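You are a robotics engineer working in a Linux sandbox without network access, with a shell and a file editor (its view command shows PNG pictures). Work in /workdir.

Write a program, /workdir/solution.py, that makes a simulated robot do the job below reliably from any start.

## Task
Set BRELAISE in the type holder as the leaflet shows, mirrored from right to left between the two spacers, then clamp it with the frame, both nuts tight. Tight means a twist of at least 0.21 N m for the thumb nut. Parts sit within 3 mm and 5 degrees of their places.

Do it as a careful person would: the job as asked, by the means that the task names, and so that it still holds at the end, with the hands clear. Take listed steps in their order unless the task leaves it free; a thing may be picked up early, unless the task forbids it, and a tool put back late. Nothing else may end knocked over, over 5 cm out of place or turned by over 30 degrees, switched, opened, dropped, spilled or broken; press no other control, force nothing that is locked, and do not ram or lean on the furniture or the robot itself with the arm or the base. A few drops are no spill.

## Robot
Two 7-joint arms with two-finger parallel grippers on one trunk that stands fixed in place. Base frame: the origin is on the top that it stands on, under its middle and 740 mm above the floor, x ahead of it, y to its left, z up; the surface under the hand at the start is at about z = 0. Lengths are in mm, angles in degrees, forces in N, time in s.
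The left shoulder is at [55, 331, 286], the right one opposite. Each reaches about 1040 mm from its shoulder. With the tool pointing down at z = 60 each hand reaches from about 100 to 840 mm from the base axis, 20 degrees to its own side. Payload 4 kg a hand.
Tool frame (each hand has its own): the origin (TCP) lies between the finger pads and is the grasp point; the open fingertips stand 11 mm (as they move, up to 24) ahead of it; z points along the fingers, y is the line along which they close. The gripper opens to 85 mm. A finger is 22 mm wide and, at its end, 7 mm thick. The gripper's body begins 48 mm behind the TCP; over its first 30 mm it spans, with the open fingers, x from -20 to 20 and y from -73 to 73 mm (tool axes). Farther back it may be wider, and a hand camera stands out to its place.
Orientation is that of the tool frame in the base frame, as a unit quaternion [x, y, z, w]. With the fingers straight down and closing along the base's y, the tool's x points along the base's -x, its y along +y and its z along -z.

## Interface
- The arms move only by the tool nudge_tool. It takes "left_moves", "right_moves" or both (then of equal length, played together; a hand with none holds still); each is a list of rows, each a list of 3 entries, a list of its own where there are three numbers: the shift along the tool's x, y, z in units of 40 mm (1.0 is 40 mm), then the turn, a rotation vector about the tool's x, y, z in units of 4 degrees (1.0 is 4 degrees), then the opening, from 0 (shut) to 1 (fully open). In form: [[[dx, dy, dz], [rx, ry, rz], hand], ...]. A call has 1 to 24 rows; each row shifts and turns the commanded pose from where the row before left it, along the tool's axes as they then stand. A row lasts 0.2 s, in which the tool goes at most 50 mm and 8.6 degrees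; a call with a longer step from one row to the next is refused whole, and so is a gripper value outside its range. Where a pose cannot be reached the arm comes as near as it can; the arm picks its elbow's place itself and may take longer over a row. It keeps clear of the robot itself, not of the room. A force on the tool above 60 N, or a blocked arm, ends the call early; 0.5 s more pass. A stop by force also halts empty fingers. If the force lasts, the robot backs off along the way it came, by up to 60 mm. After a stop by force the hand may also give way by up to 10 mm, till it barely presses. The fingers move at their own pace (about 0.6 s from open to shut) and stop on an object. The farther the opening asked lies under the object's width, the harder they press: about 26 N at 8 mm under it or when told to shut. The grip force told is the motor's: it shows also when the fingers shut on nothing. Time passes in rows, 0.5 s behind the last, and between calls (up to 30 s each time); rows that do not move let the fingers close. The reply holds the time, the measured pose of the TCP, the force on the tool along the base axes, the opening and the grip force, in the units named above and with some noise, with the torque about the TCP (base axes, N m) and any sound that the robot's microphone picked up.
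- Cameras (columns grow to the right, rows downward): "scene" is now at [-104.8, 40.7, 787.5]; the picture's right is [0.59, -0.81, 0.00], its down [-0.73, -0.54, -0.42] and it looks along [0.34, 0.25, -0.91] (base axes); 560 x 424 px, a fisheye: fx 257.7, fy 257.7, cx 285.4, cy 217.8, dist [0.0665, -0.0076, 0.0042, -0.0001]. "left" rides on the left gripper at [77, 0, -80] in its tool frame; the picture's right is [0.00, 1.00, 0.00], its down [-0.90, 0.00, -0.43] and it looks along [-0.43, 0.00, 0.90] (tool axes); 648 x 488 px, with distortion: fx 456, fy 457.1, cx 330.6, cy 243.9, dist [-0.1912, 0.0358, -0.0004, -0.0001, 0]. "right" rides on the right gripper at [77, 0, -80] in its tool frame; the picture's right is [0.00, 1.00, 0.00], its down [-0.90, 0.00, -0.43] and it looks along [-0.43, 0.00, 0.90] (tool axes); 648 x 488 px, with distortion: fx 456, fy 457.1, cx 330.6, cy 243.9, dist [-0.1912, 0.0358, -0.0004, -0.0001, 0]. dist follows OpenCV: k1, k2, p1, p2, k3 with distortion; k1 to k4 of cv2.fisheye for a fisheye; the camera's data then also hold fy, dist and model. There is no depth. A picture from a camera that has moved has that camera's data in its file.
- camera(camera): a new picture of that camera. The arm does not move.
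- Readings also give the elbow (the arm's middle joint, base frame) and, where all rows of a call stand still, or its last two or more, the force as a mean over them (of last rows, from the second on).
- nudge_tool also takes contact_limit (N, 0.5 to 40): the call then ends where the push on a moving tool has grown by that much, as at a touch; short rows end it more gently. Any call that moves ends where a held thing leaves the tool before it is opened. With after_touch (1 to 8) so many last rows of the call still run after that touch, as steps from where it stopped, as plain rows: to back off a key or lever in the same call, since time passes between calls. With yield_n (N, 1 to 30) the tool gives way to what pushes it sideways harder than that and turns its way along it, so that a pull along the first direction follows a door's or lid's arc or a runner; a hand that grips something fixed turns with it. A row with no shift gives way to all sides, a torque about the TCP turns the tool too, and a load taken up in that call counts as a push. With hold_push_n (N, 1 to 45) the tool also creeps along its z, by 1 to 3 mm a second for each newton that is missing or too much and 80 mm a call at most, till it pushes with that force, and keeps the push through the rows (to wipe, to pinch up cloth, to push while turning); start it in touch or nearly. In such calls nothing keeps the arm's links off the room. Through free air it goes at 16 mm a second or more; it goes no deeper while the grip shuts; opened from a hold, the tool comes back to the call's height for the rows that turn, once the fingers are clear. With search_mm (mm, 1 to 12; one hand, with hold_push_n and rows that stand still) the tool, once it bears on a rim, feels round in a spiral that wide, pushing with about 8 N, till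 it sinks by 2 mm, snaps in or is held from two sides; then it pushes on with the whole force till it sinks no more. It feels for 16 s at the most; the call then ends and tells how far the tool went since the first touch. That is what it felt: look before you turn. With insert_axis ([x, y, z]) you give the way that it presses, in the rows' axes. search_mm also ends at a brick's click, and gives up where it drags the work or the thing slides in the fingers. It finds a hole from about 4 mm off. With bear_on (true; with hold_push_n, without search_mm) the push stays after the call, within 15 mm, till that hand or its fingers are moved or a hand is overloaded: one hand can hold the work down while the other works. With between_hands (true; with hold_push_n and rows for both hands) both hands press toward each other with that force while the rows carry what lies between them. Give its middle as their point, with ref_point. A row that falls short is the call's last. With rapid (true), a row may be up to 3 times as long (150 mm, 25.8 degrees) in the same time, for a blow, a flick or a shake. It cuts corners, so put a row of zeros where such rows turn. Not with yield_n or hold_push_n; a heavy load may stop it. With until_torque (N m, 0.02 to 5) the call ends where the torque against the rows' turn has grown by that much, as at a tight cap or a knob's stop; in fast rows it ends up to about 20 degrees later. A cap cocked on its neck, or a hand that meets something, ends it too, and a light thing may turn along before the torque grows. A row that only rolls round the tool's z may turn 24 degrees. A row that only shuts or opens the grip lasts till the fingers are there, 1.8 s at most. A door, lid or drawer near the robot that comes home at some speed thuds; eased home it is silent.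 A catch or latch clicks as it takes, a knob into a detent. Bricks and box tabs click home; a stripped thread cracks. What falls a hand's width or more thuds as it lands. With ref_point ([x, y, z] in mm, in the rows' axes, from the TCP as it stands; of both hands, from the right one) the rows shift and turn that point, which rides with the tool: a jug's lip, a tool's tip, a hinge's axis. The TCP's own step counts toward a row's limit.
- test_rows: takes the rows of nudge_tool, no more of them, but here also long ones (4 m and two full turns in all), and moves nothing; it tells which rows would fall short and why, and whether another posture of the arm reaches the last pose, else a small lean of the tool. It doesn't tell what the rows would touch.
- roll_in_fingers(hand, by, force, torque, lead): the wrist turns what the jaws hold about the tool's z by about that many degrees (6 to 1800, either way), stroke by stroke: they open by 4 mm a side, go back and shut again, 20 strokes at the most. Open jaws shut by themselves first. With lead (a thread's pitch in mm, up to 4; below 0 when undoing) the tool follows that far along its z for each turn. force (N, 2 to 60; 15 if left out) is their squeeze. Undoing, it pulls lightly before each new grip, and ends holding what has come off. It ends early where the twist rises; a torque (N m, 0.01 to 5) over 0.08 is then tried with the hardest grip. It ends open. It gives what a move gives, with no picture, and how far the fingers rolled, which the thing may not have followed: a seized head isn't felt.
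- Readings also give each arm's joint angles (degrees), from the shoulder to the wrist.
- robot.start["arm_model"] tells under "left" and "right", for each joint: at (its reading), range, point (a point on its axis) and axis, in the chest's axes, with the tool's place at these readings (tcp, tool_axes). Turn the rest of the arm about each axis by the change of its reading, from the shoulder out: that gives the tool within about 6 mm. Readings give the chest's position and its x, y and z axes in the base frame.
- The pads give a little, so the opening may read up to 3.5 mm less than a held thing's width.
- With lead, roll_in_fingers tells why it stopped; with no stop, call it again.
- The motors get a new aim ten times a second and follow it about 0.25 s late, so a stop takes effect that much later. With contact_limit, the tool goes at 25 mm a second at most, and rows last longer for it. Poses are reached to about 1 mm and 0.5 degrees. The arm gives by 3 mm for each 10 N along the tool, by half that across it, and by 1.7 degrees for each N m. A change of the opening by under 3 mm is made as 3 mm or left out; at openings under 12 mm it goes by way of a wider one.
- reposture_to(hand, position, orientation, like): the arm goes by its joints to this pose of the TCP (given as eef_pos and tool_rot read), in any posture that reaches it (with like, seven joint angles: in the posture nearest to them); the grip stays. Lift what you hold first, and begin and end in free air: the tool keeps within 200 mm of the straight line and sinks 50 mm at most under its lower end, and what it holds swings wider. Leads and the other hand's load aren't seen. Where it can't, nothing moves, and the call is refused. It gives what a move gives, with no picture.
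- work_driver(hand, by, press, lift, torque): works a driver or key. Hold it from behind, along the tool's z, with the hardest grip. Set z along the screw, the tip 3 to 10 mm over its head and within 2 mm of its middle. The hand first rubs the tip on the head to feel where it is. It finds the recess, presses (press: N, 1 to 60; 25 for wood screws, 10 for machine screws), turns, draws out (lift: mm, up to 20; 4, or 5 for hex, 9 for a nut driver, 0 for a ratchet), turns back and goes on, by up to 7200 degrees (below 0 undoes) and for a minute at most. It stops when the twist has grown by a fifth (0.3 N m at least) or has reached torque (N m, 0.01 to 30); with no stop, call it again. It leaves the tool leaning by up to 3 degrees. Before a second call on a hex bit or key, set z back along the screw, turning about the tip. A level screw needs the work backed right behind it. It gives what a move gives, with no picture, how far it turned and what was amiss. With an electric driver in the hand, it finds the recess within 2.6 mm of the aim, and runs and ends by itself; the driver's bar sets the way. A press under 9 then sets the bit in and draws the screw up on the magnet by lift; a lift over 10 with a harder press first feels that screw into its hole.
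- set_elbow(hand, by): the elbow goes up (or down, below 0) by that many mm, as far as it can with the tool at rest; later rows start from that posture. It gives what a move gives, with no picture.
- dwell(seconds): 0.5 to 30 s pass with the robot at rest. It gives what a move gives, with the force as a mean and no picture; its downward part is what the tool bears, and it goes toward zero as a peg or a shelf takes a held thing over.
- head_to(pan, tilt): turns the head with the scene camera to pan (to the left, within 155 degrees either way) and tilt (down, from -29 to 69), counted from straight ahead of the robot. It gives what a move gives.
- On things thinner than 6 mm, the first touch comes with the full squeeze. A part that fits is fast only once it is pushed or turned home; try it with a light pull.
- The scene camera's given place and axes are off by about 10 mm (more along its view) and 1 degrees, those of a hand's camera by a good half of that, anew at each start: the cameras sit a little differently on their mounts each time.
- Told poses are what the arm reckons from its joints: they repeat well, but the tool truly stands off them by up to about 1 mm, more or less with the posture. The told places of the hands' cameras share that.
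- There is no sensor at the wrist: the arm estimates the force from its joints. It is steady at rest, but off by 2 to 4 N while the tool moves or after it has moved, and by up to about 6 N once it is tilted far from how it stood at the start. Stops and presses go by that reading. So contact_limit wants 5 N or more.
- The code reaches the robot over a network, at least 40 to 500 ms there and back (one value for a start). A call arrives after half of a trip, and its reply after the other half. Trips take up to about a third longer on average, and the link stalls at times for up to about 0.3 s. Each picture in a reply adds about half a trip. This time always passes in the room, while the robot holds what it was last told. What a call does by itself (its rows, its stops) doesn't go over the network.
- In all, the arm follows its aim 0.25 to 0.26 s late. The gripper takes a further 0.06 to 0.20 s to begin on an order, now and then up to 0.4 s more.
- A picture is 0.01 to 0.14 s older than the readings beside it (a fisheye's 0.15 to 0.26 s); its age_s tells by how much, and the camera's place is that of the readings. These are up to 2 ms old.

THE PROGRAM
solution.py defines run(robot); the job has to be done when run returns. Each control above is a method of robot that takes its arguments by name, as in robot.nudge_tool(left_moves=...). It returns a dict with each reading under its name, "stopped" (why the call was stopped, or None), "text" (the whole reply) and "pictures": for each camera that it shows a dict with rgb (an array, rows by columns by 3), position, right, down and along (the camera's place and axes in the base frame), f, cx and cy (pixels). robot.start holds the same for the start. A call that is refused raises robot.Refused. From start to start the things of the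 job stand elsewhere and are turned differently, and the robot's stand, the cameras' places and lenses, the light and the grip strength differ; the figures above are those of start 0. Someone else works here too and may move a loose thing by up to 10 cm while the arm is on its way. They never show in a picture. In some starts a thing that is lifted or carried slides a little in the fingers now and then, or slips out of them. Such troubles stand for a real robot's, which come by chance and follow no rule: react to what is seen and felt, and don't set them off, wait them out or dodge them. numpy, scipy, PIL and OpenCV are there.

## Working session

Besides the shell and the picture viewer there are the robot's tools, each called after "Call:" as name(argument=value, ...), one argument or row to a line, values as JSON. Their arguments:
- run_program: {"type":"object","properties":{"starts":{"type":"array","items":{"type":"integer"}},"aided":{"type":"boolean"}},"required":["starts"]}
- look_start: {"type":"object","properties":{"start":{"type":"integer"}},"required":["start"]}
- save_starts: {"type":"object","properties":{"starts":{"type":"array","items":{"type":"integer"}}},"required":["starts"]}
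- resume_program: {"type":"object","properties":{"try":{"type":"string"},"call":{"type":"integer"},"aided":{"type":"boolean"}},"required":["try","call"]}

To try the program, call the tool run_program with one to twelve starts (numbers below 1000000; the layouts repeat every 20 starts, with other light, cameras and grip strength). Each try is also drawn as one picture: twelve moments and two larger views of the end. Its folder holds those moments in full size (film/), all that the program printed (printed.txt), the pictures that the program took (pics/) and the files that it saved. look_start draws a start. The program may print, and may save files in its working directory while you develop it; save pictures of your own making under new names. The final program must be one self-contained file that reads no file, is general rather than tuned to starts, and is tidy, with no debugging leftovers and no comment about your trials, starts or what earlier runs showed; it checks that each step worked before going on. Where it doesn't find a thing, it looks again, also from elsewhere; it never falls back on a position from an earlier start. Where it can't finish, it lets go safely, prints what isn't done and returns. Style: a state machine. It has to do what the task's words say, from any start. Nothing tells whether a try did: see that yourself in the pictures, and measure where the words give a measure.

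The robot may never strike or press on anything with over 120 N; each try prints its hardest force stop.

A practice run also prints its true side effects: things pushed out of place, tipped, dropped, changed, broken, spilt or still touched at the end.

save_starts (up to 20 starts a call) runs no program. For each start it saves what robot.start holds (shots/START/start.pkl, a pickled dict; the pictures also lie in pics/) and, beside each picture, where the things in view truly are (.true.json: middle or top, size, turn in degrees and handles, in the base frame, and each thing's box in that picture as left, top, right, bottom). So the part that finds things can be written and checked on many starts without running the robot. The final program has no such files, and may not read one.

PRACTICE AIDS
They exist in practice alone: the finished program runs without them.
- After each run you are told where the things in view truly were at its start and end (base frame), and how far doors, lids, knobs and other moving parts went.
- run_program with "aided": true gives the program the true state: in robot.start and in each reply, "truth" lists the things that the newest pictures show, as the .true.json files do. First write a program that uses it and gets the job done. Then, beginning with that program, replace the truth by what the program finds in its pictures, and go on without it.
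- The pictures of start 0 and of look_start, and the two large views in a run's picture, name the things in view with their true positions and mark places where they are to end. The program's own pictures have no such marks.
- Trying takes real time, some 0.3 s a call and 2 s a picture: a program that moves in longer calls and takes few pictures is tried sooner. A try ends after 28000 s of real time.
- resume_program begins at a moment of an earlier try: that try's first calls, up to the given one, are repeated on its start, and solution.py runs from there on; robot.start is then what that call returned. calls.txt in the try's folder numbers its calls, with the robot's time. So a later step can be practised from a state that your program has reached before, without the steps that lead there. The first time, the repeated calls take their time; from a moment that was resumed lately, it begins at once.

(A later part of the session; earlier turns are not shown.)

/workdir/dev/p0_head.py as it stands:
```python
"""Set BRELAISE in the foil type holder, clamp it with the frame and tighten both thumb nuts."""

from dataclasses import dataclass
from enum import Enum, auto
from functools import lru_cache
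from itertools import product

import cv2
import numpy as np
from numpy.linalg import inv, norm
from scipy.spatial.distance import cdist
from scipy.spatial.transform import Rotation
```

Call:
run_program(
  starts=[0,4],
  aided=true,
)

```text
start 0: the program ran to its end; ended at 98 s after 44 calls; force stops 0; side effects: none; picture: runs/008_start0/film.png
truly, at the start (base frame, mm): type holder middle [225.0, 228.0, 22.0], turned -94.0 degrees; letter b block middle [232.0, 535.0, 16.0], turned 32.0 degrees; letter e block middle [301.0, 462.0, 16.0], turned -90.0 degrees; letter l block middle [1.0, 401.0, 12.0], turned 125.0 degrees; letter a block middle [301.0, 554.0, 16.0], turned -90.0 degrees; letter i block middle [181.0, 600.0, 12.0], turned -93.0 degrees; letter s block middle [131.0, 546.0, 12.0], turned 164.0 degrees; letter e block middle [301.0, 416.0, 16.0], turned -90.0 degrees; blank spacer middle [186.0, 456.0, 14.0], turned -99.0 degrees; clamp frame middle [190.0, -82.0, 19.0], turned -94.0 degrees; thumb nut middle [264.0, 19.0, 12.0], turned 53.0 degrees; thumb nut middle [261.0, -98.0, 12.0], turned -94.0 degrees; foil type leaflet middle [482.0, -101.0, 133.0], turned -97.0 degrees; face cloth middle [246.0, 716.0, 18.0], its own corners [[344.0, 804.0, 16.0], [155.0, 805.0, 7.0], [146.0, 653.0, 7.0], [344.0, 626.0, 11.0]], 39% lying open; face cloth tray middle [245.0, 715.0, 20.0], turned -90.0 degrees; letter t block middle [179.0, 508.0, 16.0], turned -90.0 degrees
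truly, at the end (base frame, mm): type holder middle [225.0, 228.0, 22.0], turned -94.0 degrees; letter r block middle [109.0, 397.0, 9.0], turned -158.0 degrees; letter e block middle [301.0, 462.0, 16.0], turned -90.0 degrees; letter l block middle [1.0, 401.0, 12.0], turned 125.0 degrees; letter a block middle [301.0, 554.0, 16.0], turned -90.0 degrees; letter e block middle [301.0, 416.0, 16.0], turned -90.0 degrees; blank spacer middle [179.0, 416.0, 14.0], turned -90.0 degrees; clamp frame middle [190.0, -82.0, 19.0], turned -94.0 degrees; thumb nut middle [264.0, 19.0, 12.0], turned 53.0 degrees; thumb nut middle [261.0, -98.0, 12.0], turned -94.0 degrees; face cloth middle [246.0, 716.0, 18.0], its own corners [[344.0, 804.0, 16.0], [155.0, 805.0, 7.0], [146.0, 653.0, 7.0], [344.0, 626.0, 11.0]], 39% lying open; face cloth tray middle [245.0, 715.0, 20.0], turned -90.0 degrees; letter p block middle [240.0, 462.0, 16.0], turned -90.0 degrees; brass type tray middle [240.0, 485.0, 6.0], turned -90.0 degrees

start 4: the program ran to its end; ended at 112 s after 45 calls; force stops 0; side effects: none; picture: runs/008_start4/film.png
truly, at the start (base frame, mm): type holder middle [221.0, -134.0, 22.0], turned -96.0 degrees; letter b block middle [301.0, 158.0, 16.0], turned -90.0 degrees; letter r block middle [240.0, 66.0, 16.0], turned -90.0 degrees; letter e block middle [301.0, 112.0, 16.0], turned -90.0 degrees; letter l block middle [117.0, 245.0, 8.0], turned -36.0 degrees; letter a block middle [293.0, 204.0, 16.0], turned -135.0 degrees; letter i block middle [240.0, 204.0, 16.0], turned -90.0 degrees; letter s block middle [179.0, 204.0, 16.0], turned -90.0 degrees; letter e block middle [301.0, 66.0, 16.0], turned -90.0 degrees; blank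 spacer middle [192.0, 114.0, 14.0], turned 25.0 degrees; blank spacer middle [179.0, 66.0, 14.0], turned -90.0 degrees; clamp frame middle [192.0, -417.0, 19.0], turned -90.0 degrees; thumb nut middle [263.0, -347.0, 12.0], turned -90.0 degrees; thumb nut middle [263.0, -427.0, 12.0], turned -90.0 degrees; foil type leaflet middle [456.0, -514.0, 133.0], turned -88.0 degrees; letter p block middle [240.0, 112.0, 16.0], turned -90.0 degrees
truly, at the end (base frame, mm): type holder middle [221.0, -134.0, 22.0], turned -96.0 degrees; letter b block middle [301.0, 158.0, 16.0], turned -90.0 degrees; letter r block middle [240.0, 66.0, 16.0], turned -90.0 degrees; letter e block middle [301.0, 112.0, 16.0], turned -90.0 degrees; letter l block middle [117.0, 245.0, 8.0], turned -36.0 degrees; letter a block middle [293.0, 204.0, 16.0], turned -135.0 degrees; letter i block middle [240.0, 204.0, 16.0], turned -90.0 degrees; letter s block middle [179.0, 204.0, 16.0], turned -90.0 degrees; letter e block middle [301.0, 66.0, 16.0], turned -90.0 degrees; blank spacer middle [192.0, 114.0, 14.0], turned 25.0 degrees; blank spacer middle [179.0, 66.0, 14.0], turned -90.0 degrees; clamp frame middle [192.0, -417.0, 19.0], turned -90.0 degrees; thumb nut middle [263.0, -347.0, 12.0], turned -90.0 degrees; thumb nut middle [263.0, -427.0, 12.0], turned -90.0 degrees; type clamp tray middle [220.0, -417.0, 8.0], turned -90.0 degrees; face cloth middle [246.0, 366.0, 18.0], its own corners [[344.0, 454.0, 16.0], [155.0, 455.0, 7.0], [146.0, 303.0, 7.0], [344.0, 276.0, 11.0]], 39% lying open
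```

```bash
cd /workdir; ls runs; cut -c1-190 runs/008_start0/log.txt; tail -3 runs/*_start4/log.txt | cut -c1-200
```

```text
002_start1
003_start0
004_start0
005_start3
006_start3
007_start3
008_start0
008_start4
   1 #1 t1 nudge l 4  [64.8, 800.6, 350.2] F [-0.6, -1.3, 1.5] w 85.1 J [-80, 22, 15, 71, -5, 87, -85]  
   3 #2 t6 nudge l 17  [111.9, 625.4, 329.6] F [0.6, 1.7, 1.0] w 85.1 J [-77, -1, 2, 103, 0, 77, 0]  
   4 #3 t7 nudge r 2  [452.3, 84.4, 349.5] F [1.7, -0.6, -1.3] w 85.1 J [46, 38, 0, 44, 0, 97, 133]  
   7 #4 t12 nudge r 24  [356.6, -587.5, 355.8] F [1.8, 0.0, -1.0] w 85.1 J [-4, 13, 47, 86, -9, 84, 52]  
   9 #5 t16 nudge r 13  [110.9, -624.8, 329.4] F [1.3, 1.1, -0.2] w 85.1 J [-11, -5, 64, 104, 5, 78, -5]  
  11 #6 t19 reposture r 0  [111.5, -625.0, 330.1] F [0.2, 1.4, -0.7] w 85.1 J [-63, -1, 16, 103, 0, 77, 0]  
  12 #7 t21 head r 0 {'pan': 0, 'tilt': 62} [111.5, -625.1, 330.2] F [0.3, 1.4, -0.8] w 85.1 J [-63, -1, 16, 103, 0, 77, 0]  
  13 #8 t22 dwell r 0 {'seconds': 0.5} [111.5, -625.0, 330.2] F [0.3, 1.4, -0.7] w 85.1 J [-63, -1, 16, 103, 0, 77, 0]  
  14 #9 camera scene
  14 ['type holder', 'letter b block', 'letter e block', 'letter l block', 'letter a block', 'letter i block', 'letter s block', 'blank spacer', 'clamp frame', 'thumb nut', 'foil type leafle
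  17 #10 t26 nudge l 17  [428.9, 327.4, 109.3] F [1.6, 0.2, 1.9] w 85.1 J [-10, 25, -14, 116, 9, 38, -99]  
  17 #11 t28 nudge l 4  [428.9, 327.6, 109.5] F [1.5, 0.2, 1.8] w 85.1 J [-10, 25, -14, 116, 9, 38, -99]  
  18 #12 camera left
  19 #13 t30 nudge l 4  [428.9, 327.6, 109.5] F [1.7, 0.3, 1.6] w 37.6 J [-10, 25, -14, 116, 9, 38, -99]  
  20 #14 camera left
  21 calib left 1.0 [ 8.35 -0.56 -7.41 -0.22  0.03  0.32]
  23 #15 t33 nudge l 1  [428.9, 327.6, 109.4] F [1.7, 0.3, 1.5] w 85.1 J [-10, 25, -14, 116, 9, 38, -99]  
  25 #16 t36 nudge l 13  [231.6, 508.8, 243.6] F [0.0, 0.5, 0.1] w 85.1 J [-39, -3, 6, 122, 0, 61, -114]  
  26 #17 camera left
  28 #18 t40 nudge l 12  [112.4, 551.0, 214.6] F [0.1, -0.5, 0.2] w 85.1 J [-55, -4, 19, 129, 1, 54, -145]  
  29 #19 camera left
  31 #20 t42 nudge l 8  [175.6, 442.6, 208.6] F [-0.6, 0.1, -0.5] w 85.1 J [-39, 4, 5, 127, 0, 69, -154]  
  31 #21 camera left
  33 #22 t45 nudge l 7  [51.4, 450.8, 188.5] F [-0.1, 0.7, 0.8] w 85.1 J [-52, -2, 18, 138, 10, 62, -155]  
  33 #23 camera left
  37 #24 t50 nudge l 24  [244.6, 255.5, 247.9] F [0.7, 0.2, 0.6] w 85.1 J [-5, -11, -21, 127, -4, 63, -73]  
  37 #25 t51 nudge l 1  [244.7, 255.5, 248.0] F [0.6, 0.1, 1.4] w 85.1 J [-5, -11, -21, 127, -4, 63, -73]  
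  38 #26 t53 reposture l 0  [245.4, 255.6, 248.0] F [-0.2, -0.6, 1.6] w 85.1 J [17, -10, -3, 127, 0, 63, -80]  
  39 #27 camera left
  41 #28 t57 nudge l 16  [112.3, 625.3, 330.4] F [0.4, 0.3, -0.9] w 85.1 J [-16, -4, 60, 104, 4, 77, -4]  
  44 #29 t61 reposture l 0  [112.0, 625.2, 330.5] F [-0.2, 1.0, -0.2] w 85.1 J [-69, -1, 10, 103, 0, 77, 0]  
  47 #30 t67 nudge r 24  [511.8, -104.1, 595.4] F [2.4, 2.8, -1.9] w 85.1 J [0, 8, -35, 55, 8, 82, 7]  
  51 #31 t72 nudge r 23  [414.9, 301.6, 104.8] F [1.0, -0.7, -1.8] w 85.1 J [60, 79, -23, 1, 23, 98, -31]  ['right hand out of reach, approached as far as the arm can: row 23 (row 23: joint 
  52 #32 t74 reposture r 0  [415.0, 300.9, 104.3] F [1.6, -0.5, -2.8] w 85.1 J [60, 79, -22, 2, 22, 98, -31]  
  53 #33 t76 nudge r 4  [415.0, 301.0, 104.3] F [1.5, -0.5, -2.8] w 85.1 J [60, 79, -22, 2, 22, 98, -31]  
  54 #34 camera right
  55 #35 t78 nudge r 4  [415.0, 301.0, 104.2] F [1.5, -0.4, -2.8] w 37.6 J [60, 79, -22, 2, 22, 98, -31]  
  56 #36 camera right
  57 calib right 0.9962121212121212 [-3.05 -4.41  8.89 -0.14  0.18  0.91]
  59 #37 t81 nudge r 1  [415.0, 301.0, 104.2] F [1.5, -0.5, -2.8] w 85.1 J [60, 79, -22, 2, 22, 98, -31]  
  60 #38 t84 nudge r 11  [224.1, 246.6, 236.3] F [2.4, -0.7, -0.2] w 85.1 J [61, 46, -31, 54, 22, 84, -6]  
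  62 #39 t86 reposture r 0  [224.6, 246.2, 236.1] F [1.1, 1.0, -0.2] w 85.1 J [73, 43, -1, 55, 0, 81, 5]  
  63 #40 camera right
  64 #41 t89 nudge r 11  [255.5, -37.5, 264.3] F [1.3, 1.9, -0.5] w 85.1 J [57, 8, 2, 105, 0, 65, 4]  
  66 #42 camera right
  69 #43 t94 nudge r 23  [112.9, -625.2, 330.1] F [2.0, -0.1, -0.2] w 85.1 J [-8, -6, 66, 104, 5, 78, -6]  
  73 #44 t98 reposture r 0  [111.7, -625.5, 329.8] F [0.4, 0.9, -0.1] w 85.1 J [-64, -1, 15, 103, 0, 77, 0]  
  74 #43 camera right
  77 #44 t110 nudge r 22  [112.2, -625.3, 329.8] F [-0.1, -0.4, 0.2] w 85.3 J [-49, -2, 30, 104, 0, 77, 0]  
  79 #45 t112 reposture r 0  [112.4, -625.2, 329.9] F [0.1, -0.7, 0.4] w 85.3 J [-66, -1, 13, 103, 0, 77, 0]  
```

```bash
cd /workdir; ls dev
sed -i 's/shift(300,0,330)/shift(380,0,300)/; s/T=flat(430,max(hy+100,-20) if h==.right. else max(hy+100,50),110,90)@DOWN/T=flat(430 if hy<200 else 330,max(hy+100,-20) if h=="right" else max(hy+100,50),110,90)@DOWN/' dev/exp6.py; cat dev/p0_head.py dev/p1_geom.py dev/p2_arm.py dev/p3_cam.py dev/dbg.py dev/exp6.py > solution.py; grep -n "430" dev/exp6.py
```

```text
base0.py
dbg.py
exp1.py
exp2.py
exp3.py
exp4.py
exp5.py
exp6.py
geofit.py
kin0.py
off.py
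p0_head.py
p1_geom.py
p2_arm.py
p3_cam.py
36:        T=flat(430 if hy<200 else 330,max(hy+100,-20) if h=="right" else max(hy+100,50),110,90)@DOWN
```

Call:
run_program(
  starts=[1,2,3,5,6,7,8,9,10],
  aided=true,
)

```text
start 1: the program ran to its end; ended at 99 s after 44 calls; force stops 0; side effects: none; picture: runs/009_start1/film.png
truly, at the start (base frame, mm): type holder middle [264.0, -186.0, 22.0], turned -85.0 degrees; letter b block middle [181.0, 16.0, 12.0], turned -177.0 degrees; letter r block middle [306.0, 11.0, 16.0], turned -117.0 degrees; letter e block middle [351.0, 62.0, 16.0], turned -90.0 degrees; letter l block middle [306.0, 107.0, 16.0], turned 22.0 degrees; letter a block middle [357.0, 126.0, 16.0], turned 89.0 degrees; letter i block middle [290.0, 154.0, 16.0], turned -90.0 degrees; letter s block middle [216.0, 164.0, 16.0], turned 150.0 degrees; letter e block middle [351.0, 16.0, 16.0], turned -90.0 degrees; blank spacer middle [229.0, 62.0, 14.0], turned -90.0 degrees; blank spacer middle [229.0, 16.0, 14.0], turned -90.0 degrees; clamp frame middle [242.0, -467.0, 19.0], turned -90.0 degrees; thumb nut middle [313.0, -397.0, 12.0], turned -90.0 degrees; thumb nut middle [313.0, -477.0, 12.0], turned -90.0 degrees; foil type leaflet middle [505.0, -465.0, 133.0], turned -87.0 degrees; type clamp tray middle [270.0, -467.0, 8.0], turned -90.0 degrees
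truly, at the end (base frame, mm): type holder middle [264.0, -186.0, 22.0], turned -85.0 degrees; letter b block middle [181.0, 16.0, 12.0], turned -177.0 degrees; letter r block middle [306.0, 11.0, 16.0], turned -117.0 degrees; letter e block middle [351.0, 62.0, 16.0], turned -90.0 degrees; letter l block middle [306.0, 107.0, 16.0], turned 22.0 degrees; letter a block middle [357.0, 126.0, 16.0], turned 89.0 degrees; letter i block middle [290.0, 154.0, 16.0], turned -90.0 degrees; letter s block middle [216.0, 164.0, 16.0], turned 150.0 degrees; letter e block middle [351.0, 16.0, 16.0], turned -90.0 degrees; blank spacer middle [229.0, 62.0, 14.0], turned -90.0 degrees; clamp frame middle [242.0, -467.0, 19.0], turned -90.0 degrees; thumb nut middle [313.0, -397.0, 12.0], turned -90.0 degrees; thumb nut middle [313.0, -477.0, 12.0], turned -90.0 degrees; type clamp tray middle [270.0, -467.0, 8.0], turned -90.0 degrees

start 2: the program ran to its end; ended at 104 s after 45 calls; force stops 0; side effects: none; picture: runs/009_start2/film.png
truly, at the start (base frame, mm): type holder middle [229.0, -182.0, 22.0], turned -88.0 degrees; letter b block middle [185.0, -29.0, 12.0], turned 92.0 degrees; letter r block middle [228.0, 11.0, 16.0], turned -79.0 degrees; letter e block middle [301.0, 62.0, 16.0], turned -90.0 degrees; letter l block middle [240.0, 108.0, 16.0], turned -90.0 degrees; letter a block middle [301.0, 154.0, 16.0], turned -90.0 degrees; letter i block middle [280.0, 104.0, 16.0], turned -27.0 degrees; letter s block middle [194.0, 159.0, 16.0], turned 83.0 degrees; letter e block middle [301.0, 16.0, 16.0], turned -90.0 degrees; blank spacer middle [179.0, 62.0, 14.0], turned -90.0 degrees; blank spacer middle [179.0, 16.0,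 14.0], turned -90.0 degrees; clamp frame middle [192.0, -467.0, 19.0], turned -90.0 degrees; thumb nut middle [265.0, -388.0, 12.0], turned -177.0 degrees; thumb nut middle [263.0, -477.0, 12.0], turned -90.0 degrees; foil type leaflet middle [469.0, -520.0, 133.0], turned -94.0 degrees; type clamp tray middle [220.0, -467.0, 8.0], turned -90.0 degrees
truly, at the end (base frame, mm): type holder middle [229.0, -182.0, 22.0], turned -88.0 degrees; letter b block middle [185.0, -29.0, 12.0], turned 92.0 degrees; letter r block middle [228.0, 11.0, 16.0], turned -79.0 degrees; letter e block middle [301.0, 62.0, 16.0], turned -90.0 degrees; letter l block middle [240.0, 108.0, 16.0], turned -90.0 degrees; letter a block middle [301.0, 154.0, 16.0], turned -90.0 degrees; letter i block middle [280.0, 104.0, 16.0], turned -27.0 degrees; letter s block middle [194.0, 159.0, 16.0], turned 83.0 degrees; letter e block middle [301.0, 16.0, 16.0], turned -90.0 degrees; blank spacer middle [179.0, 62.0, 14.0], turned -90.0 degrees; blank spacer middle [179.0, 16.0, 14.0], turned -90.0 degrees; clamp frame middle [192.0, -467.0, 19.0], turned -90.0 degrees; thumb nut middle [265.0, -388.0, 12.0], turned -177.0 degrees; thumb nut middle [263.0, -477.0, 12.0], turned -90.0 degrees; type clamp tray middle [220.0, -467.0, 8.0], turned -90.0 degrees; foil type leaflet middle [469.0, -520.0, 133.0], turned -94.0 degrees

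start 3: the program ran to its end; ended at 111 s after 46 calls; force stops 0; side effects: none; picture: runs/009_start3/film.png
truly, at the start (base frame, mm): type holder middle [234.0, 25.0, 22.0], turned -90.0 degrees; letter b block middle [288.0, 314.0, 16.0], turned -89.0 degrees; letter r block middle [229.0, 221.0, 16.0], turned -89.0 degrees; letter e block middle [267.0, 174.0, 12.0], turned 81.0 degrees; letter l block middle [227.0, 313.0, 16.0], turned -89.0 degrees; letter a block middle [287.0, 360.0, 16.0], turned -89.0 degrees; letter i block middle [226.0, 359.0, 16.0], turned -89.0 degrees; letter s block middle [165.0, 357.0, 16.0], turned -89.0 degrees; letter e block middle [290.0, 222.0, 16.0], turned -89.0 degrees; blank spacer middle [167.0, 265.0, 14.0], turned -89.0 degrees; blank spacer middle [168.0, 219.0, 14.0], turned -89.0 degrees; clamp frame middle [192.0, -267.0, 19.0], turned -90.0 degrees; thumb nut middle [263.0, -197.0, 12.0], turned -90.0 degrees; thumb nut middle [263.0, -277.0, 12.0], turned -90.0 degrees; face cloth middle [246.0, 516.0, 18.0], its own corners [[344.0, 604.0, 16.0], [155.0, 605.0, 7.0], [146.0, 453.0, 7.0], [344.0, 426.0, 11.0]], 39% lying open; face cloth tray middle [245.0, 515.0, 20.0], turned -90.0 degrees
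truly, at the end (base frame, mm): type holder middle [234.0, 25.0, 22.0], turned -90.0 degrees; letter b block middle [288.0, 314.0, 16.0], turned -89.0 degrees; letter r block middle [229.0, 221.0, 16.0], turned -89.0 degrees; letter e block middle [267.0, 174.0, 12.0], turned 81.0 degrees; letter l block middle [227.0, 313.0, 16.0], turned -89.0 degrees; letter a block middle [287.0, 360.0, 16.0], turned -89.0 degrees; letter i block middle [226.0, 359.0, 16.0], turned -89.0 degrees; letter s block middle [165.0, 357.0, 16.0], turned -89.0 degrees; letter e block middle [290.0, 222.0, 16.0], turned -89.0 degrees; blank spacer middle [167.0, 265.0, 14.0], turned -89.0 degrees; blank spacer middle [168.0, 219.0, 14.0], turned -89.0 degrees; clamp frame middle [192.0, -267.0, 19.0], turned -90.0 degrees; thumb nut middle [263.0, -197.0, 12.0], turned -90.0 degrees; thumb nut middle [263.0, -277.0, 12.0], turned -90.0 degrees; face cloth middle [246.0, 516.0, 18.0], its own corners [[344.0, 604.0, 16.0], [155.0, 605.0, 7.0], [146.0, 453.0, 7.0], [344.0, 426.0, 11.0]], 39% lying open; face cloth tray middle [245.0, 515.0, 20.0], turned -90.0 degrees

start 5: the program ran to its end; ended at 101 s after 45 calls; force stops 0; side effects: none; picture: runs/009_start5/film.png
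truly, at the start (base frame, mm): type holder middle [267.0, -186.0, 22.0], turned -93.0 degrees; letter b block middle [343.0, 111.0, 16.0], turned -88.0 degrees; letter r block middle [284.0, 18.0, 16.0], turned -88.0 degrees; letter e block middle [344.0, 65.0, 16.0], turned -88.0 degrees; letter l block middle [282.0, 121.0, 16.0], turned -166.0 degrees; letter a block middle [341.0, 157.0, 16.0], turned -88.0 degrees; letter i block middle [280.0, 156.0, 16.0], turned -88.0 degrees; letter s block middle [219.0, 154.0, 16.0], turned -88.0 degrees; letter e block middle [345.0, 19.0, 16.0], turned -88.0 degrees; blank spacer middle [222.0, 62.0, 14.0], turned -88.0 degrees; blank spacer middle [223.0, 16.0, 14.0], turned -88.0 degrees; clamp frame middle [242.0, -467.0, 19.0], turned -90.0 degrees; thumb nut middle [313.0, -397.0, 12.0], turned -90.0 degrees; thumb nut middle [313.0, -477.0, 12.0], turned -90.0 degrees; foil type leaflet middle [506.0, -529.0, 133.0], turned -100.0 degrees; type clamp tray middle [270.0, -467.0, 8.0], turned -90.0 degrees
truly, at the end (base frame, mm): type holder middle [267.0, -186.0, 22.0], turned -93.0 degrees; letter b block middle [343.0, 111.0, 16.0], turned -88.0 degrees; letter r block middle [284.0, 18.0, 16.0], turned -88.0 degrees; letter e block middle [344.0, 65.0, 16.0], turned -88.0 degrees; letter l block middle [282.0, 121.0, 16.0], turned -166.0 degrees; letter a block middle [341.0, 157.0, 16.0], turned -88.0 degrees; letter s block middle [219.0, 154.0, 16.0], turned -88.0 degrees; letter e block middle [345.0, 19.0, 16.0], turned -88.0 degrees; blank spacer middle [222.0, 62.0, 14.0], turned -88.0 degrees; blank spacer middle [223.0, 16.0, 14.0], turned -88.0 degrees; clamp frame middle [242.0, -467.0,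 19.0], turned -90.0 degrees; thumb nut middle [313.0, -397.0, 12.0], turned -90.0 degrees; thumb nut middle [313.0, -477.0, 12.0], turned -90.0 degrees; type clamp tray middle [270.0, -467.0, 8.0], turned -90.0 degrees

start 6: the program ran to its end; ended at 101 s after 45 calls; force stops 0; side effects: none; picture: runs/009_start6/film.png
truly, at the start (base frame, mm): type holder middle [248.0, -190.0, 22.0], turned -90.0 degrees; letter b block middle [301.0, 108.0, 16.0], turned -90.0 degrees; letter r block middle [283.0, 52.0, 16.0], turned 88.0 degrees; letter e block middle [128.0, -17.0, 12.0], turned 104.0 degrees; letter l block middle [212.0, 195.0, 12.0], turned 95.0 degrees; letter a block middle [301.0, 154.0, 16.0], turned -90.0 degrees; letter i block middle [130.0, 107.0, 12.0], turned -92.0 degrees; letter s block middle [179.0, 154.0, 16.0], turned -90.0 degrees; letter e block middle [255.0, 9.0, 16.0], turned -14.0 degrees; blank spacer middle [179.0, 62.0, 14.0], turned -90.0 degrees; blank spacer middle [179.0, 16.0, 14.0], turned -90.0 degrees; clamp frame middle [192.0, -467.0, 19.0], turned -90.0 degrees; thumb nut middle [263.0, -397.0, 12.0], turned -90.0 degrees; thumb nut middle [263.0, -477.0, 12.0], turned -90.0 degrees; foil type leaflet middle [505.0, -427.0, 133.0], turned -98.0 degrees; letter p block middle [240.0, 62.0, 16.0], turned -90.0 degrees
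truly, at the end (base frame, mm): type holder middle [248.0, -190.0, 22.0], turned -90.0 degrees; letter b block middle [301.0, 108.0, 16.0], turned -90.0 degrees; letter r block middle [283.0, 52.0, 16.0], turned 88.0 degrees; letter e block middle [128.0, -17.0, 12.0], turned 104.0 degrees; letter l block middle [212.0, 195.0, 12.0], turned 95.0 degrees; letter a block middle [301.0, 154.0, 16.0], turned -90.0 degrees; letter i block middle [130.0, 107.0, 12.0], turned -92.0 degrees; letter s block middle [179.0, 154.0, 16.0], turned -90.0 degrees; letter e block middle [255.0, 9.0, 16.0], turned -14.0 degrees; blank spacer middle [179.0, 62.0, 14.0], turned -90.0 degrees; blank spacer middle [179.0, 16.0, 14.0], turned -90.0 degrees; clamp frame middle [192.0, -467.0, 19.0], turned -90.0 degrees; thumb nut middle [263.0, -397.0, 12.0], turned -90.0 degrees; thumb nut middle [263.0, -477.0, 12.0], turned -90.0 degrees; type clamp tray middle [220.0, -467.0, 8.0], turned -90.0 degrees

start 7: the program ran to its end; ended at 107 s after 47 calls; force stops 0; side effects: none; picture: runs/009_start7/film.png
truly, at the start (base frame, mm): type holder middle [273.0, -137.0, 22.0], turned -94.0 degrees; letter b block middle [337.0, 173.0, 16.0], turned -89.0 degrees; letter r block middle [278.0, 79.0, 16.0], turned -89.0 degrees; letter e block middle [338.0, 127.0, 16.0], turned -89.0 degrees; letter l block middle [276.0, 171.0, 16.0], turned -89.0 degrees; letter a block middle [336.0, 219.0, 16.0], turned -89.0 degrees; letter i block middle [275.0, 217.0, 16.0], turned -89.0 degrees; letter s block middle [359.0, 24.0, 12.0], turned -93.0 degrees; letter e block middle [339.0, 81.0, 16.0], turned -89.0 degrees; blank spacer middle [216.0, 124.0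, 14.0], turned -89.0 degrees; blank spacer middle [217.0, 78.0, 14.0], turned -89.0 degrees; clamp frame middle [242.0, -417.0, 19.0], turned -90.0 degrees; thumb nut middle [299.0, -345.0, 12.0], turned -94.0 degrees; thumb nut middle [313.0, -427.0, 12.0], turned -90.0 degrees; letter p block middle [277.0, 125.0, 16.0], turned -89.0 degrees; brass type tray middle [277.0, 148.0, 6.0], turned -89.0 degrees
truly, at the end (base frame, mm): type holder middle [273.0, -137.0, 22.0], turned -94.0 degrees; letter b block middle [337.0, 173.0, 16.0], turned -89.0 degrees; letter r block middle [278.0, 79.0, 16.0], turned -89.0 degrees; letter e block middle [338.0, 127.0, 16.0], turned -89.0 degrees; letter l block middle [276.0, 171.0, 16.0], turned -89.0 degrees; letter a block middle [336.0, 219.0, 16.0], turned -89.0 degrees; letter i block middle [275.0, 217.0, 16.0], turned -89.0 degrees; letter e block middle [339.0, 81.0, 16.0], turned -89.0 degrees; blank spacer middle [216.0, 124.0, 14.0], turned -89.0 degrees; blank spacer middle [217.0, 78.0, 14.0], turned -89.0 degrees; clamp frame middle [242.0, -417.0, 19.0], turned -90.0 degrees; thumb nut middle [299.0, -345.0, 12.0], turned -94.0 degrees; thumb nut middle [313.0, -427.0, 12.0], turned -90.0 degrees; type clamp tray middle [270.0, -417.0, 8.0], turned -90.0 degrees

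start 8: the program ran to its end; ended at 122 s after 45 calls; force stops 0; side effects: none; picture: runs/009_start8/film.png
truly, at the start (base frame, mm): type holder middle [169.0, -84.0, 22.0], turned 92.0 degrees; letter b block middle [150.0, 73.0, 12.0], turned 94.0 degrees; letter r block middle [279.0, 202.0, 16.0], turned -1.0 degrees; letter e block middle [237.0, 208.0, 16.0], turned 78.0 degrees; letter l block middle [247.0, 255.0, 16.0], turned -45.0 degrees; letter a block middle [180.0, 249.0, 16.0], turned -24.0 degrees; letter i block middle [131.0, 254.0, 12.0], turned 166.0 degrees; letter s block middle [177.0, 298.0, 12.0], turned 92.0 degrees; letter e block middle [275.0, 113.0, 16.0], turned 94.0 degrees; blank spacer middle [179.0, 162.0, 14.0], turned -90.0 degrees; blank spacer middle [179.0, 116.0, 14.0], turned -90.0 degrees; clamp frame middle [192.0, -367.0, 19.0], turned -90.0 degrees; thumb nut middle [263.0, -297.0, 12.0], turned -90.0 degrees; thumb nut middle [263.0, -377.0, 12.0], turned -90.0 degrees; letter p block middle [240.0, 162.0, 16.0], turned -90.0 degrees; brass type tray middle [240.0, 185.0, 6.0], turned -90.0 degrees
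truly, at the end (base frame, mm): type holder middle [169.0, -84.0, 22.0], turned 92.0 degrees; letter b block middle [150.0, 73.0, 12.0], turned 94.0 degrees; letter r block middle [279.0, 202.0, 16.0], turned -1.0 degrees; letter e block middle [237.0, 208.0, 16.0], turned 78.0 degrees; letter l block middle [247.0, 255.0, 16.0], turned -45.0 degrees; letter a block middle [180.0, 249.0, 16.0], turned -24.0 degrees; letter i block middle [131.0, 254.0, 12.0], turned 166.0 degrees; letter s block middle [177.0, 298.0, 12.0], turned 92.0 degrees; letter e block middle [275.0, 113.0, 16.0], turned 94.0 degrees; blank spacer middle [179.0, 162.0, 14.0], turned -90.0 degrees; blank spacer middle [179.0, 116.0, 14.0], turned -90.0 degrees; clamp frame middle [192.0, -367.0, 19.0], turned -90.0 degrees; thumb nut middle [263.0, -297.0, 12.0], turned -90.0 degrees; thumb nut middle [263.0, -377.0, 12.0], turned -90.0 degrees; face cloth middle [246.0, 416.0, 18.0], its own corners [[344.0, 504.0, 16.0], [155.0, 505.0, 7.0], [146.0, 353.0, 7.0], [344.0, 326.0, 11.0]], 39% lying open; face cloth tray middle [245.0, 415.0, 20.0], turned -90.0 degrees

start 9: the program ran to its end; ended at 110 s after 45 calls; force stops 0; side effects: none; picture: runs/009_start9/film.png
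truly, at the start (base frame, mm): type holder middle [270.0, -137.0, 22.0], turned -87.0 degrees; letter b block middle [333.0, 158.0, 16.0], turned 159.0 degrees; letter r block middle [281.0, 72.0, 16.0], turned -88.0 degrees; letter e block middle [275.0, 205.0, 16.0], turned 86.0 degrees; letter l block middle [278.0, 164.0, 16.0], turned -88.0 degrees; letter a block middle [338.0, 212.0, 16.0], turned -88.0 degrees; letter i block middle [309.0, 25.0, 12.0], turned 94.0 degrees; letter s block middle [216.0, 208.0, 16.0], turned -88.0 degrees; letter e block middle [342.0, 74.0, 16.0], turned -88.0 degrees; blank spacer middle [219.0, 116.0, 14.0], turned -88.0 degrees; blank spacer middle [220.0, 70.0, 14.0], turned -88.0 degrees; clamp frame middle [242.0, -417.0, 19.0], turned -90.0 degrees; thumb nut middle [318.0, -302.0, 12.0], turned -159.0 degrees; thumb nut middle [313.0, -427.0, 12.0], turned -90.0 degrees; foil type leaflet middle [469.0, -390.0, 133.0], turned -90.0 degrees; letter p block middle [280.0, 118.0, 16.0], turned -88.0 degrees
truly, at the end (base frame, mm): type holder middle [270.0, -137.0, 22.0], turned -87.0 degrees; letter b block middle [333.0, 158.0, 16.0], turned 159.0 degrees; letter r block middle [281.0, 72.0, 16.0], turned -88.0 degrees; letter e block middle [275.0, 205.0, 16.0], turned 86.0 degrees; letter l block middle [278.0, 164.0, 16.0], turned -88.0 degrees; letter a block middle [338.0, 212.0, 16.0], turned -88.0 degrees; letter s block middle [216.0, 208.0, 16.0], turned -88.0 degrees; letter e block middle [342.0, 74.0, 16.0], turned -88.0 degrees; blank spacer middle [219.0, 116.0, 14.0], turned -88.0 degrees; blank spacer middle [220.0, 70.0, 14.0], turned -88.0 degrees; clamp frame middle [242.0, -417.0, 19.0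], turned -90.0 degrees; thumb nut middle [318.0, -302.0, 12.0], turned -159.0 degrees; thumb nut middle [313.0, -427.0, 12.0], turned -90.0 degrees; type clamp tray middle [270.0, -417.0, 8.0], turned -90.0 degrees

start 10: the program ran to its end; ended at 92 s after 44 calls; force stops 0; side effects: none; picture: runs/009_start10/film.png
truly, at the start (base frame, mm): type holder middle [271.0, -160.0, 22.0], turned -91.0 degrees; letter b block middle [301.0, 108.0, 16.0], turned -90.0 degrees; letter r block middle [240.0, 16.0, 16.0], turned -90.0 degrees; letter e block middle [301.0, 62.0, 16.0], turned -90.0 degrees; letter l block middle [232.0, 161.0, 16.0], turned 20.0 degrees; letter a block middle [301.0, 154.0, 16.0], turned -90.0 degrees; letter i block middle [138.0, 195.0, 12.0], turned 111.0 degrees; letter s block middle [229.0, 108.0, 16.0], turned 35.0 degrees; letter e block middle [301.0, 16.0, 16.0], turned -90.0 degrees; blank spacer middle [165.0, 68.0, 14.0], turned 43.0 degrees; blank spacer middle [179.0, 16.0, 14.0], turned -90.0 degrees; clamp frame middle [192.0, -467.0, 19.0], turned -90.0 degrees; thumb nut middle [264.0, -381.0, 12.0], turned -17.0 degrees; thumb nut middle [263.0, -477.0, 12.0], turned -90.0 degrees; foil type leaflet middle [497.0, -446.0, 133.0], turned -81.0 degrees; letter p block middle [240.0, 62.0, 16.0], turned -90.0 degrees
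truly, at the end (base frame, mm): type holder middle [271.0, -160.0, 22.0], turned -91.0 degrees; letter b block middle [301.0, 108.0, 16.0], turned -90.0 degrees; letter r block middle [240.0, 16.0, 16.0], turned -90.0 degrees; letter e block middle [301.0, 62.0, 16.0], turned -90.0 degrees; letter l block middle [232.0, 161.0, 16.0], turned 20.0 degrees; letter a block middle [301.0, 154.0, 16.0], turned -90.0 degrees; letter i block middle [138.0, 195.0, 12.0], turned 111.0 degrees; letter s block middle [229.0, 108.0, 16.0], turned 35.0 degrees; letter e block middle [301.0, 16.0, 16.0], turned -90.0 degrees; blank spacer middle [165.0, 68.0, 14.0], turned 43.0 degrees; blank spacer middle [179.0, 16.0, 14.0], turned -90.0 degrees; clamp frame middle [192.0, -467.0, 19.0], turned -90.0 degrees; thumb nut middle [264.0, -381.0, 12.0], turned -17.0 degrees; thumb nut middle [263.0, -477.0, 12.0], turned -90.0 degrees; type clamp tray middle [220.0, -467.0, 8.0], turned -90.0 degrees
```

```bash
cd /workdir; ls dev runs; wc -l dev/*.py
```

```text
dev:
base0.py
dbg.py
exp1.py
exp2.py
exp3.py
exp4.py
exp5.py
exp6.py
geofit.py
kin0.py
off.py
p0_head.py
p1_geom.py
p2_arm.py
p3_cam.py

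runs:
002_start1
003_start0
004_start0
005_start3
006_start3
007_start3
008_start0
008_start4
009_start1
009_start10
009_start2
009_start3
009_start5
009_start6
009_start7
009_start8
009_start9
   56 dev/base0.py
   23 dev/dbg.py
   30 dev/exp1.py
   28 dev/exp2.py
   28 dev/exp3.py
   32 dev/exp4.py
   38 dev/exp5.py
   52 dev/exp6.py
   44 dev/geofit.py
   24 dev/kin0.py
   35 dev/off.py
   13 dev/p0_head.py
  100 dev/p1_geom.py
  254 dev/p2_arm.py
  232 dev/p3_cam.py
  989 total
```

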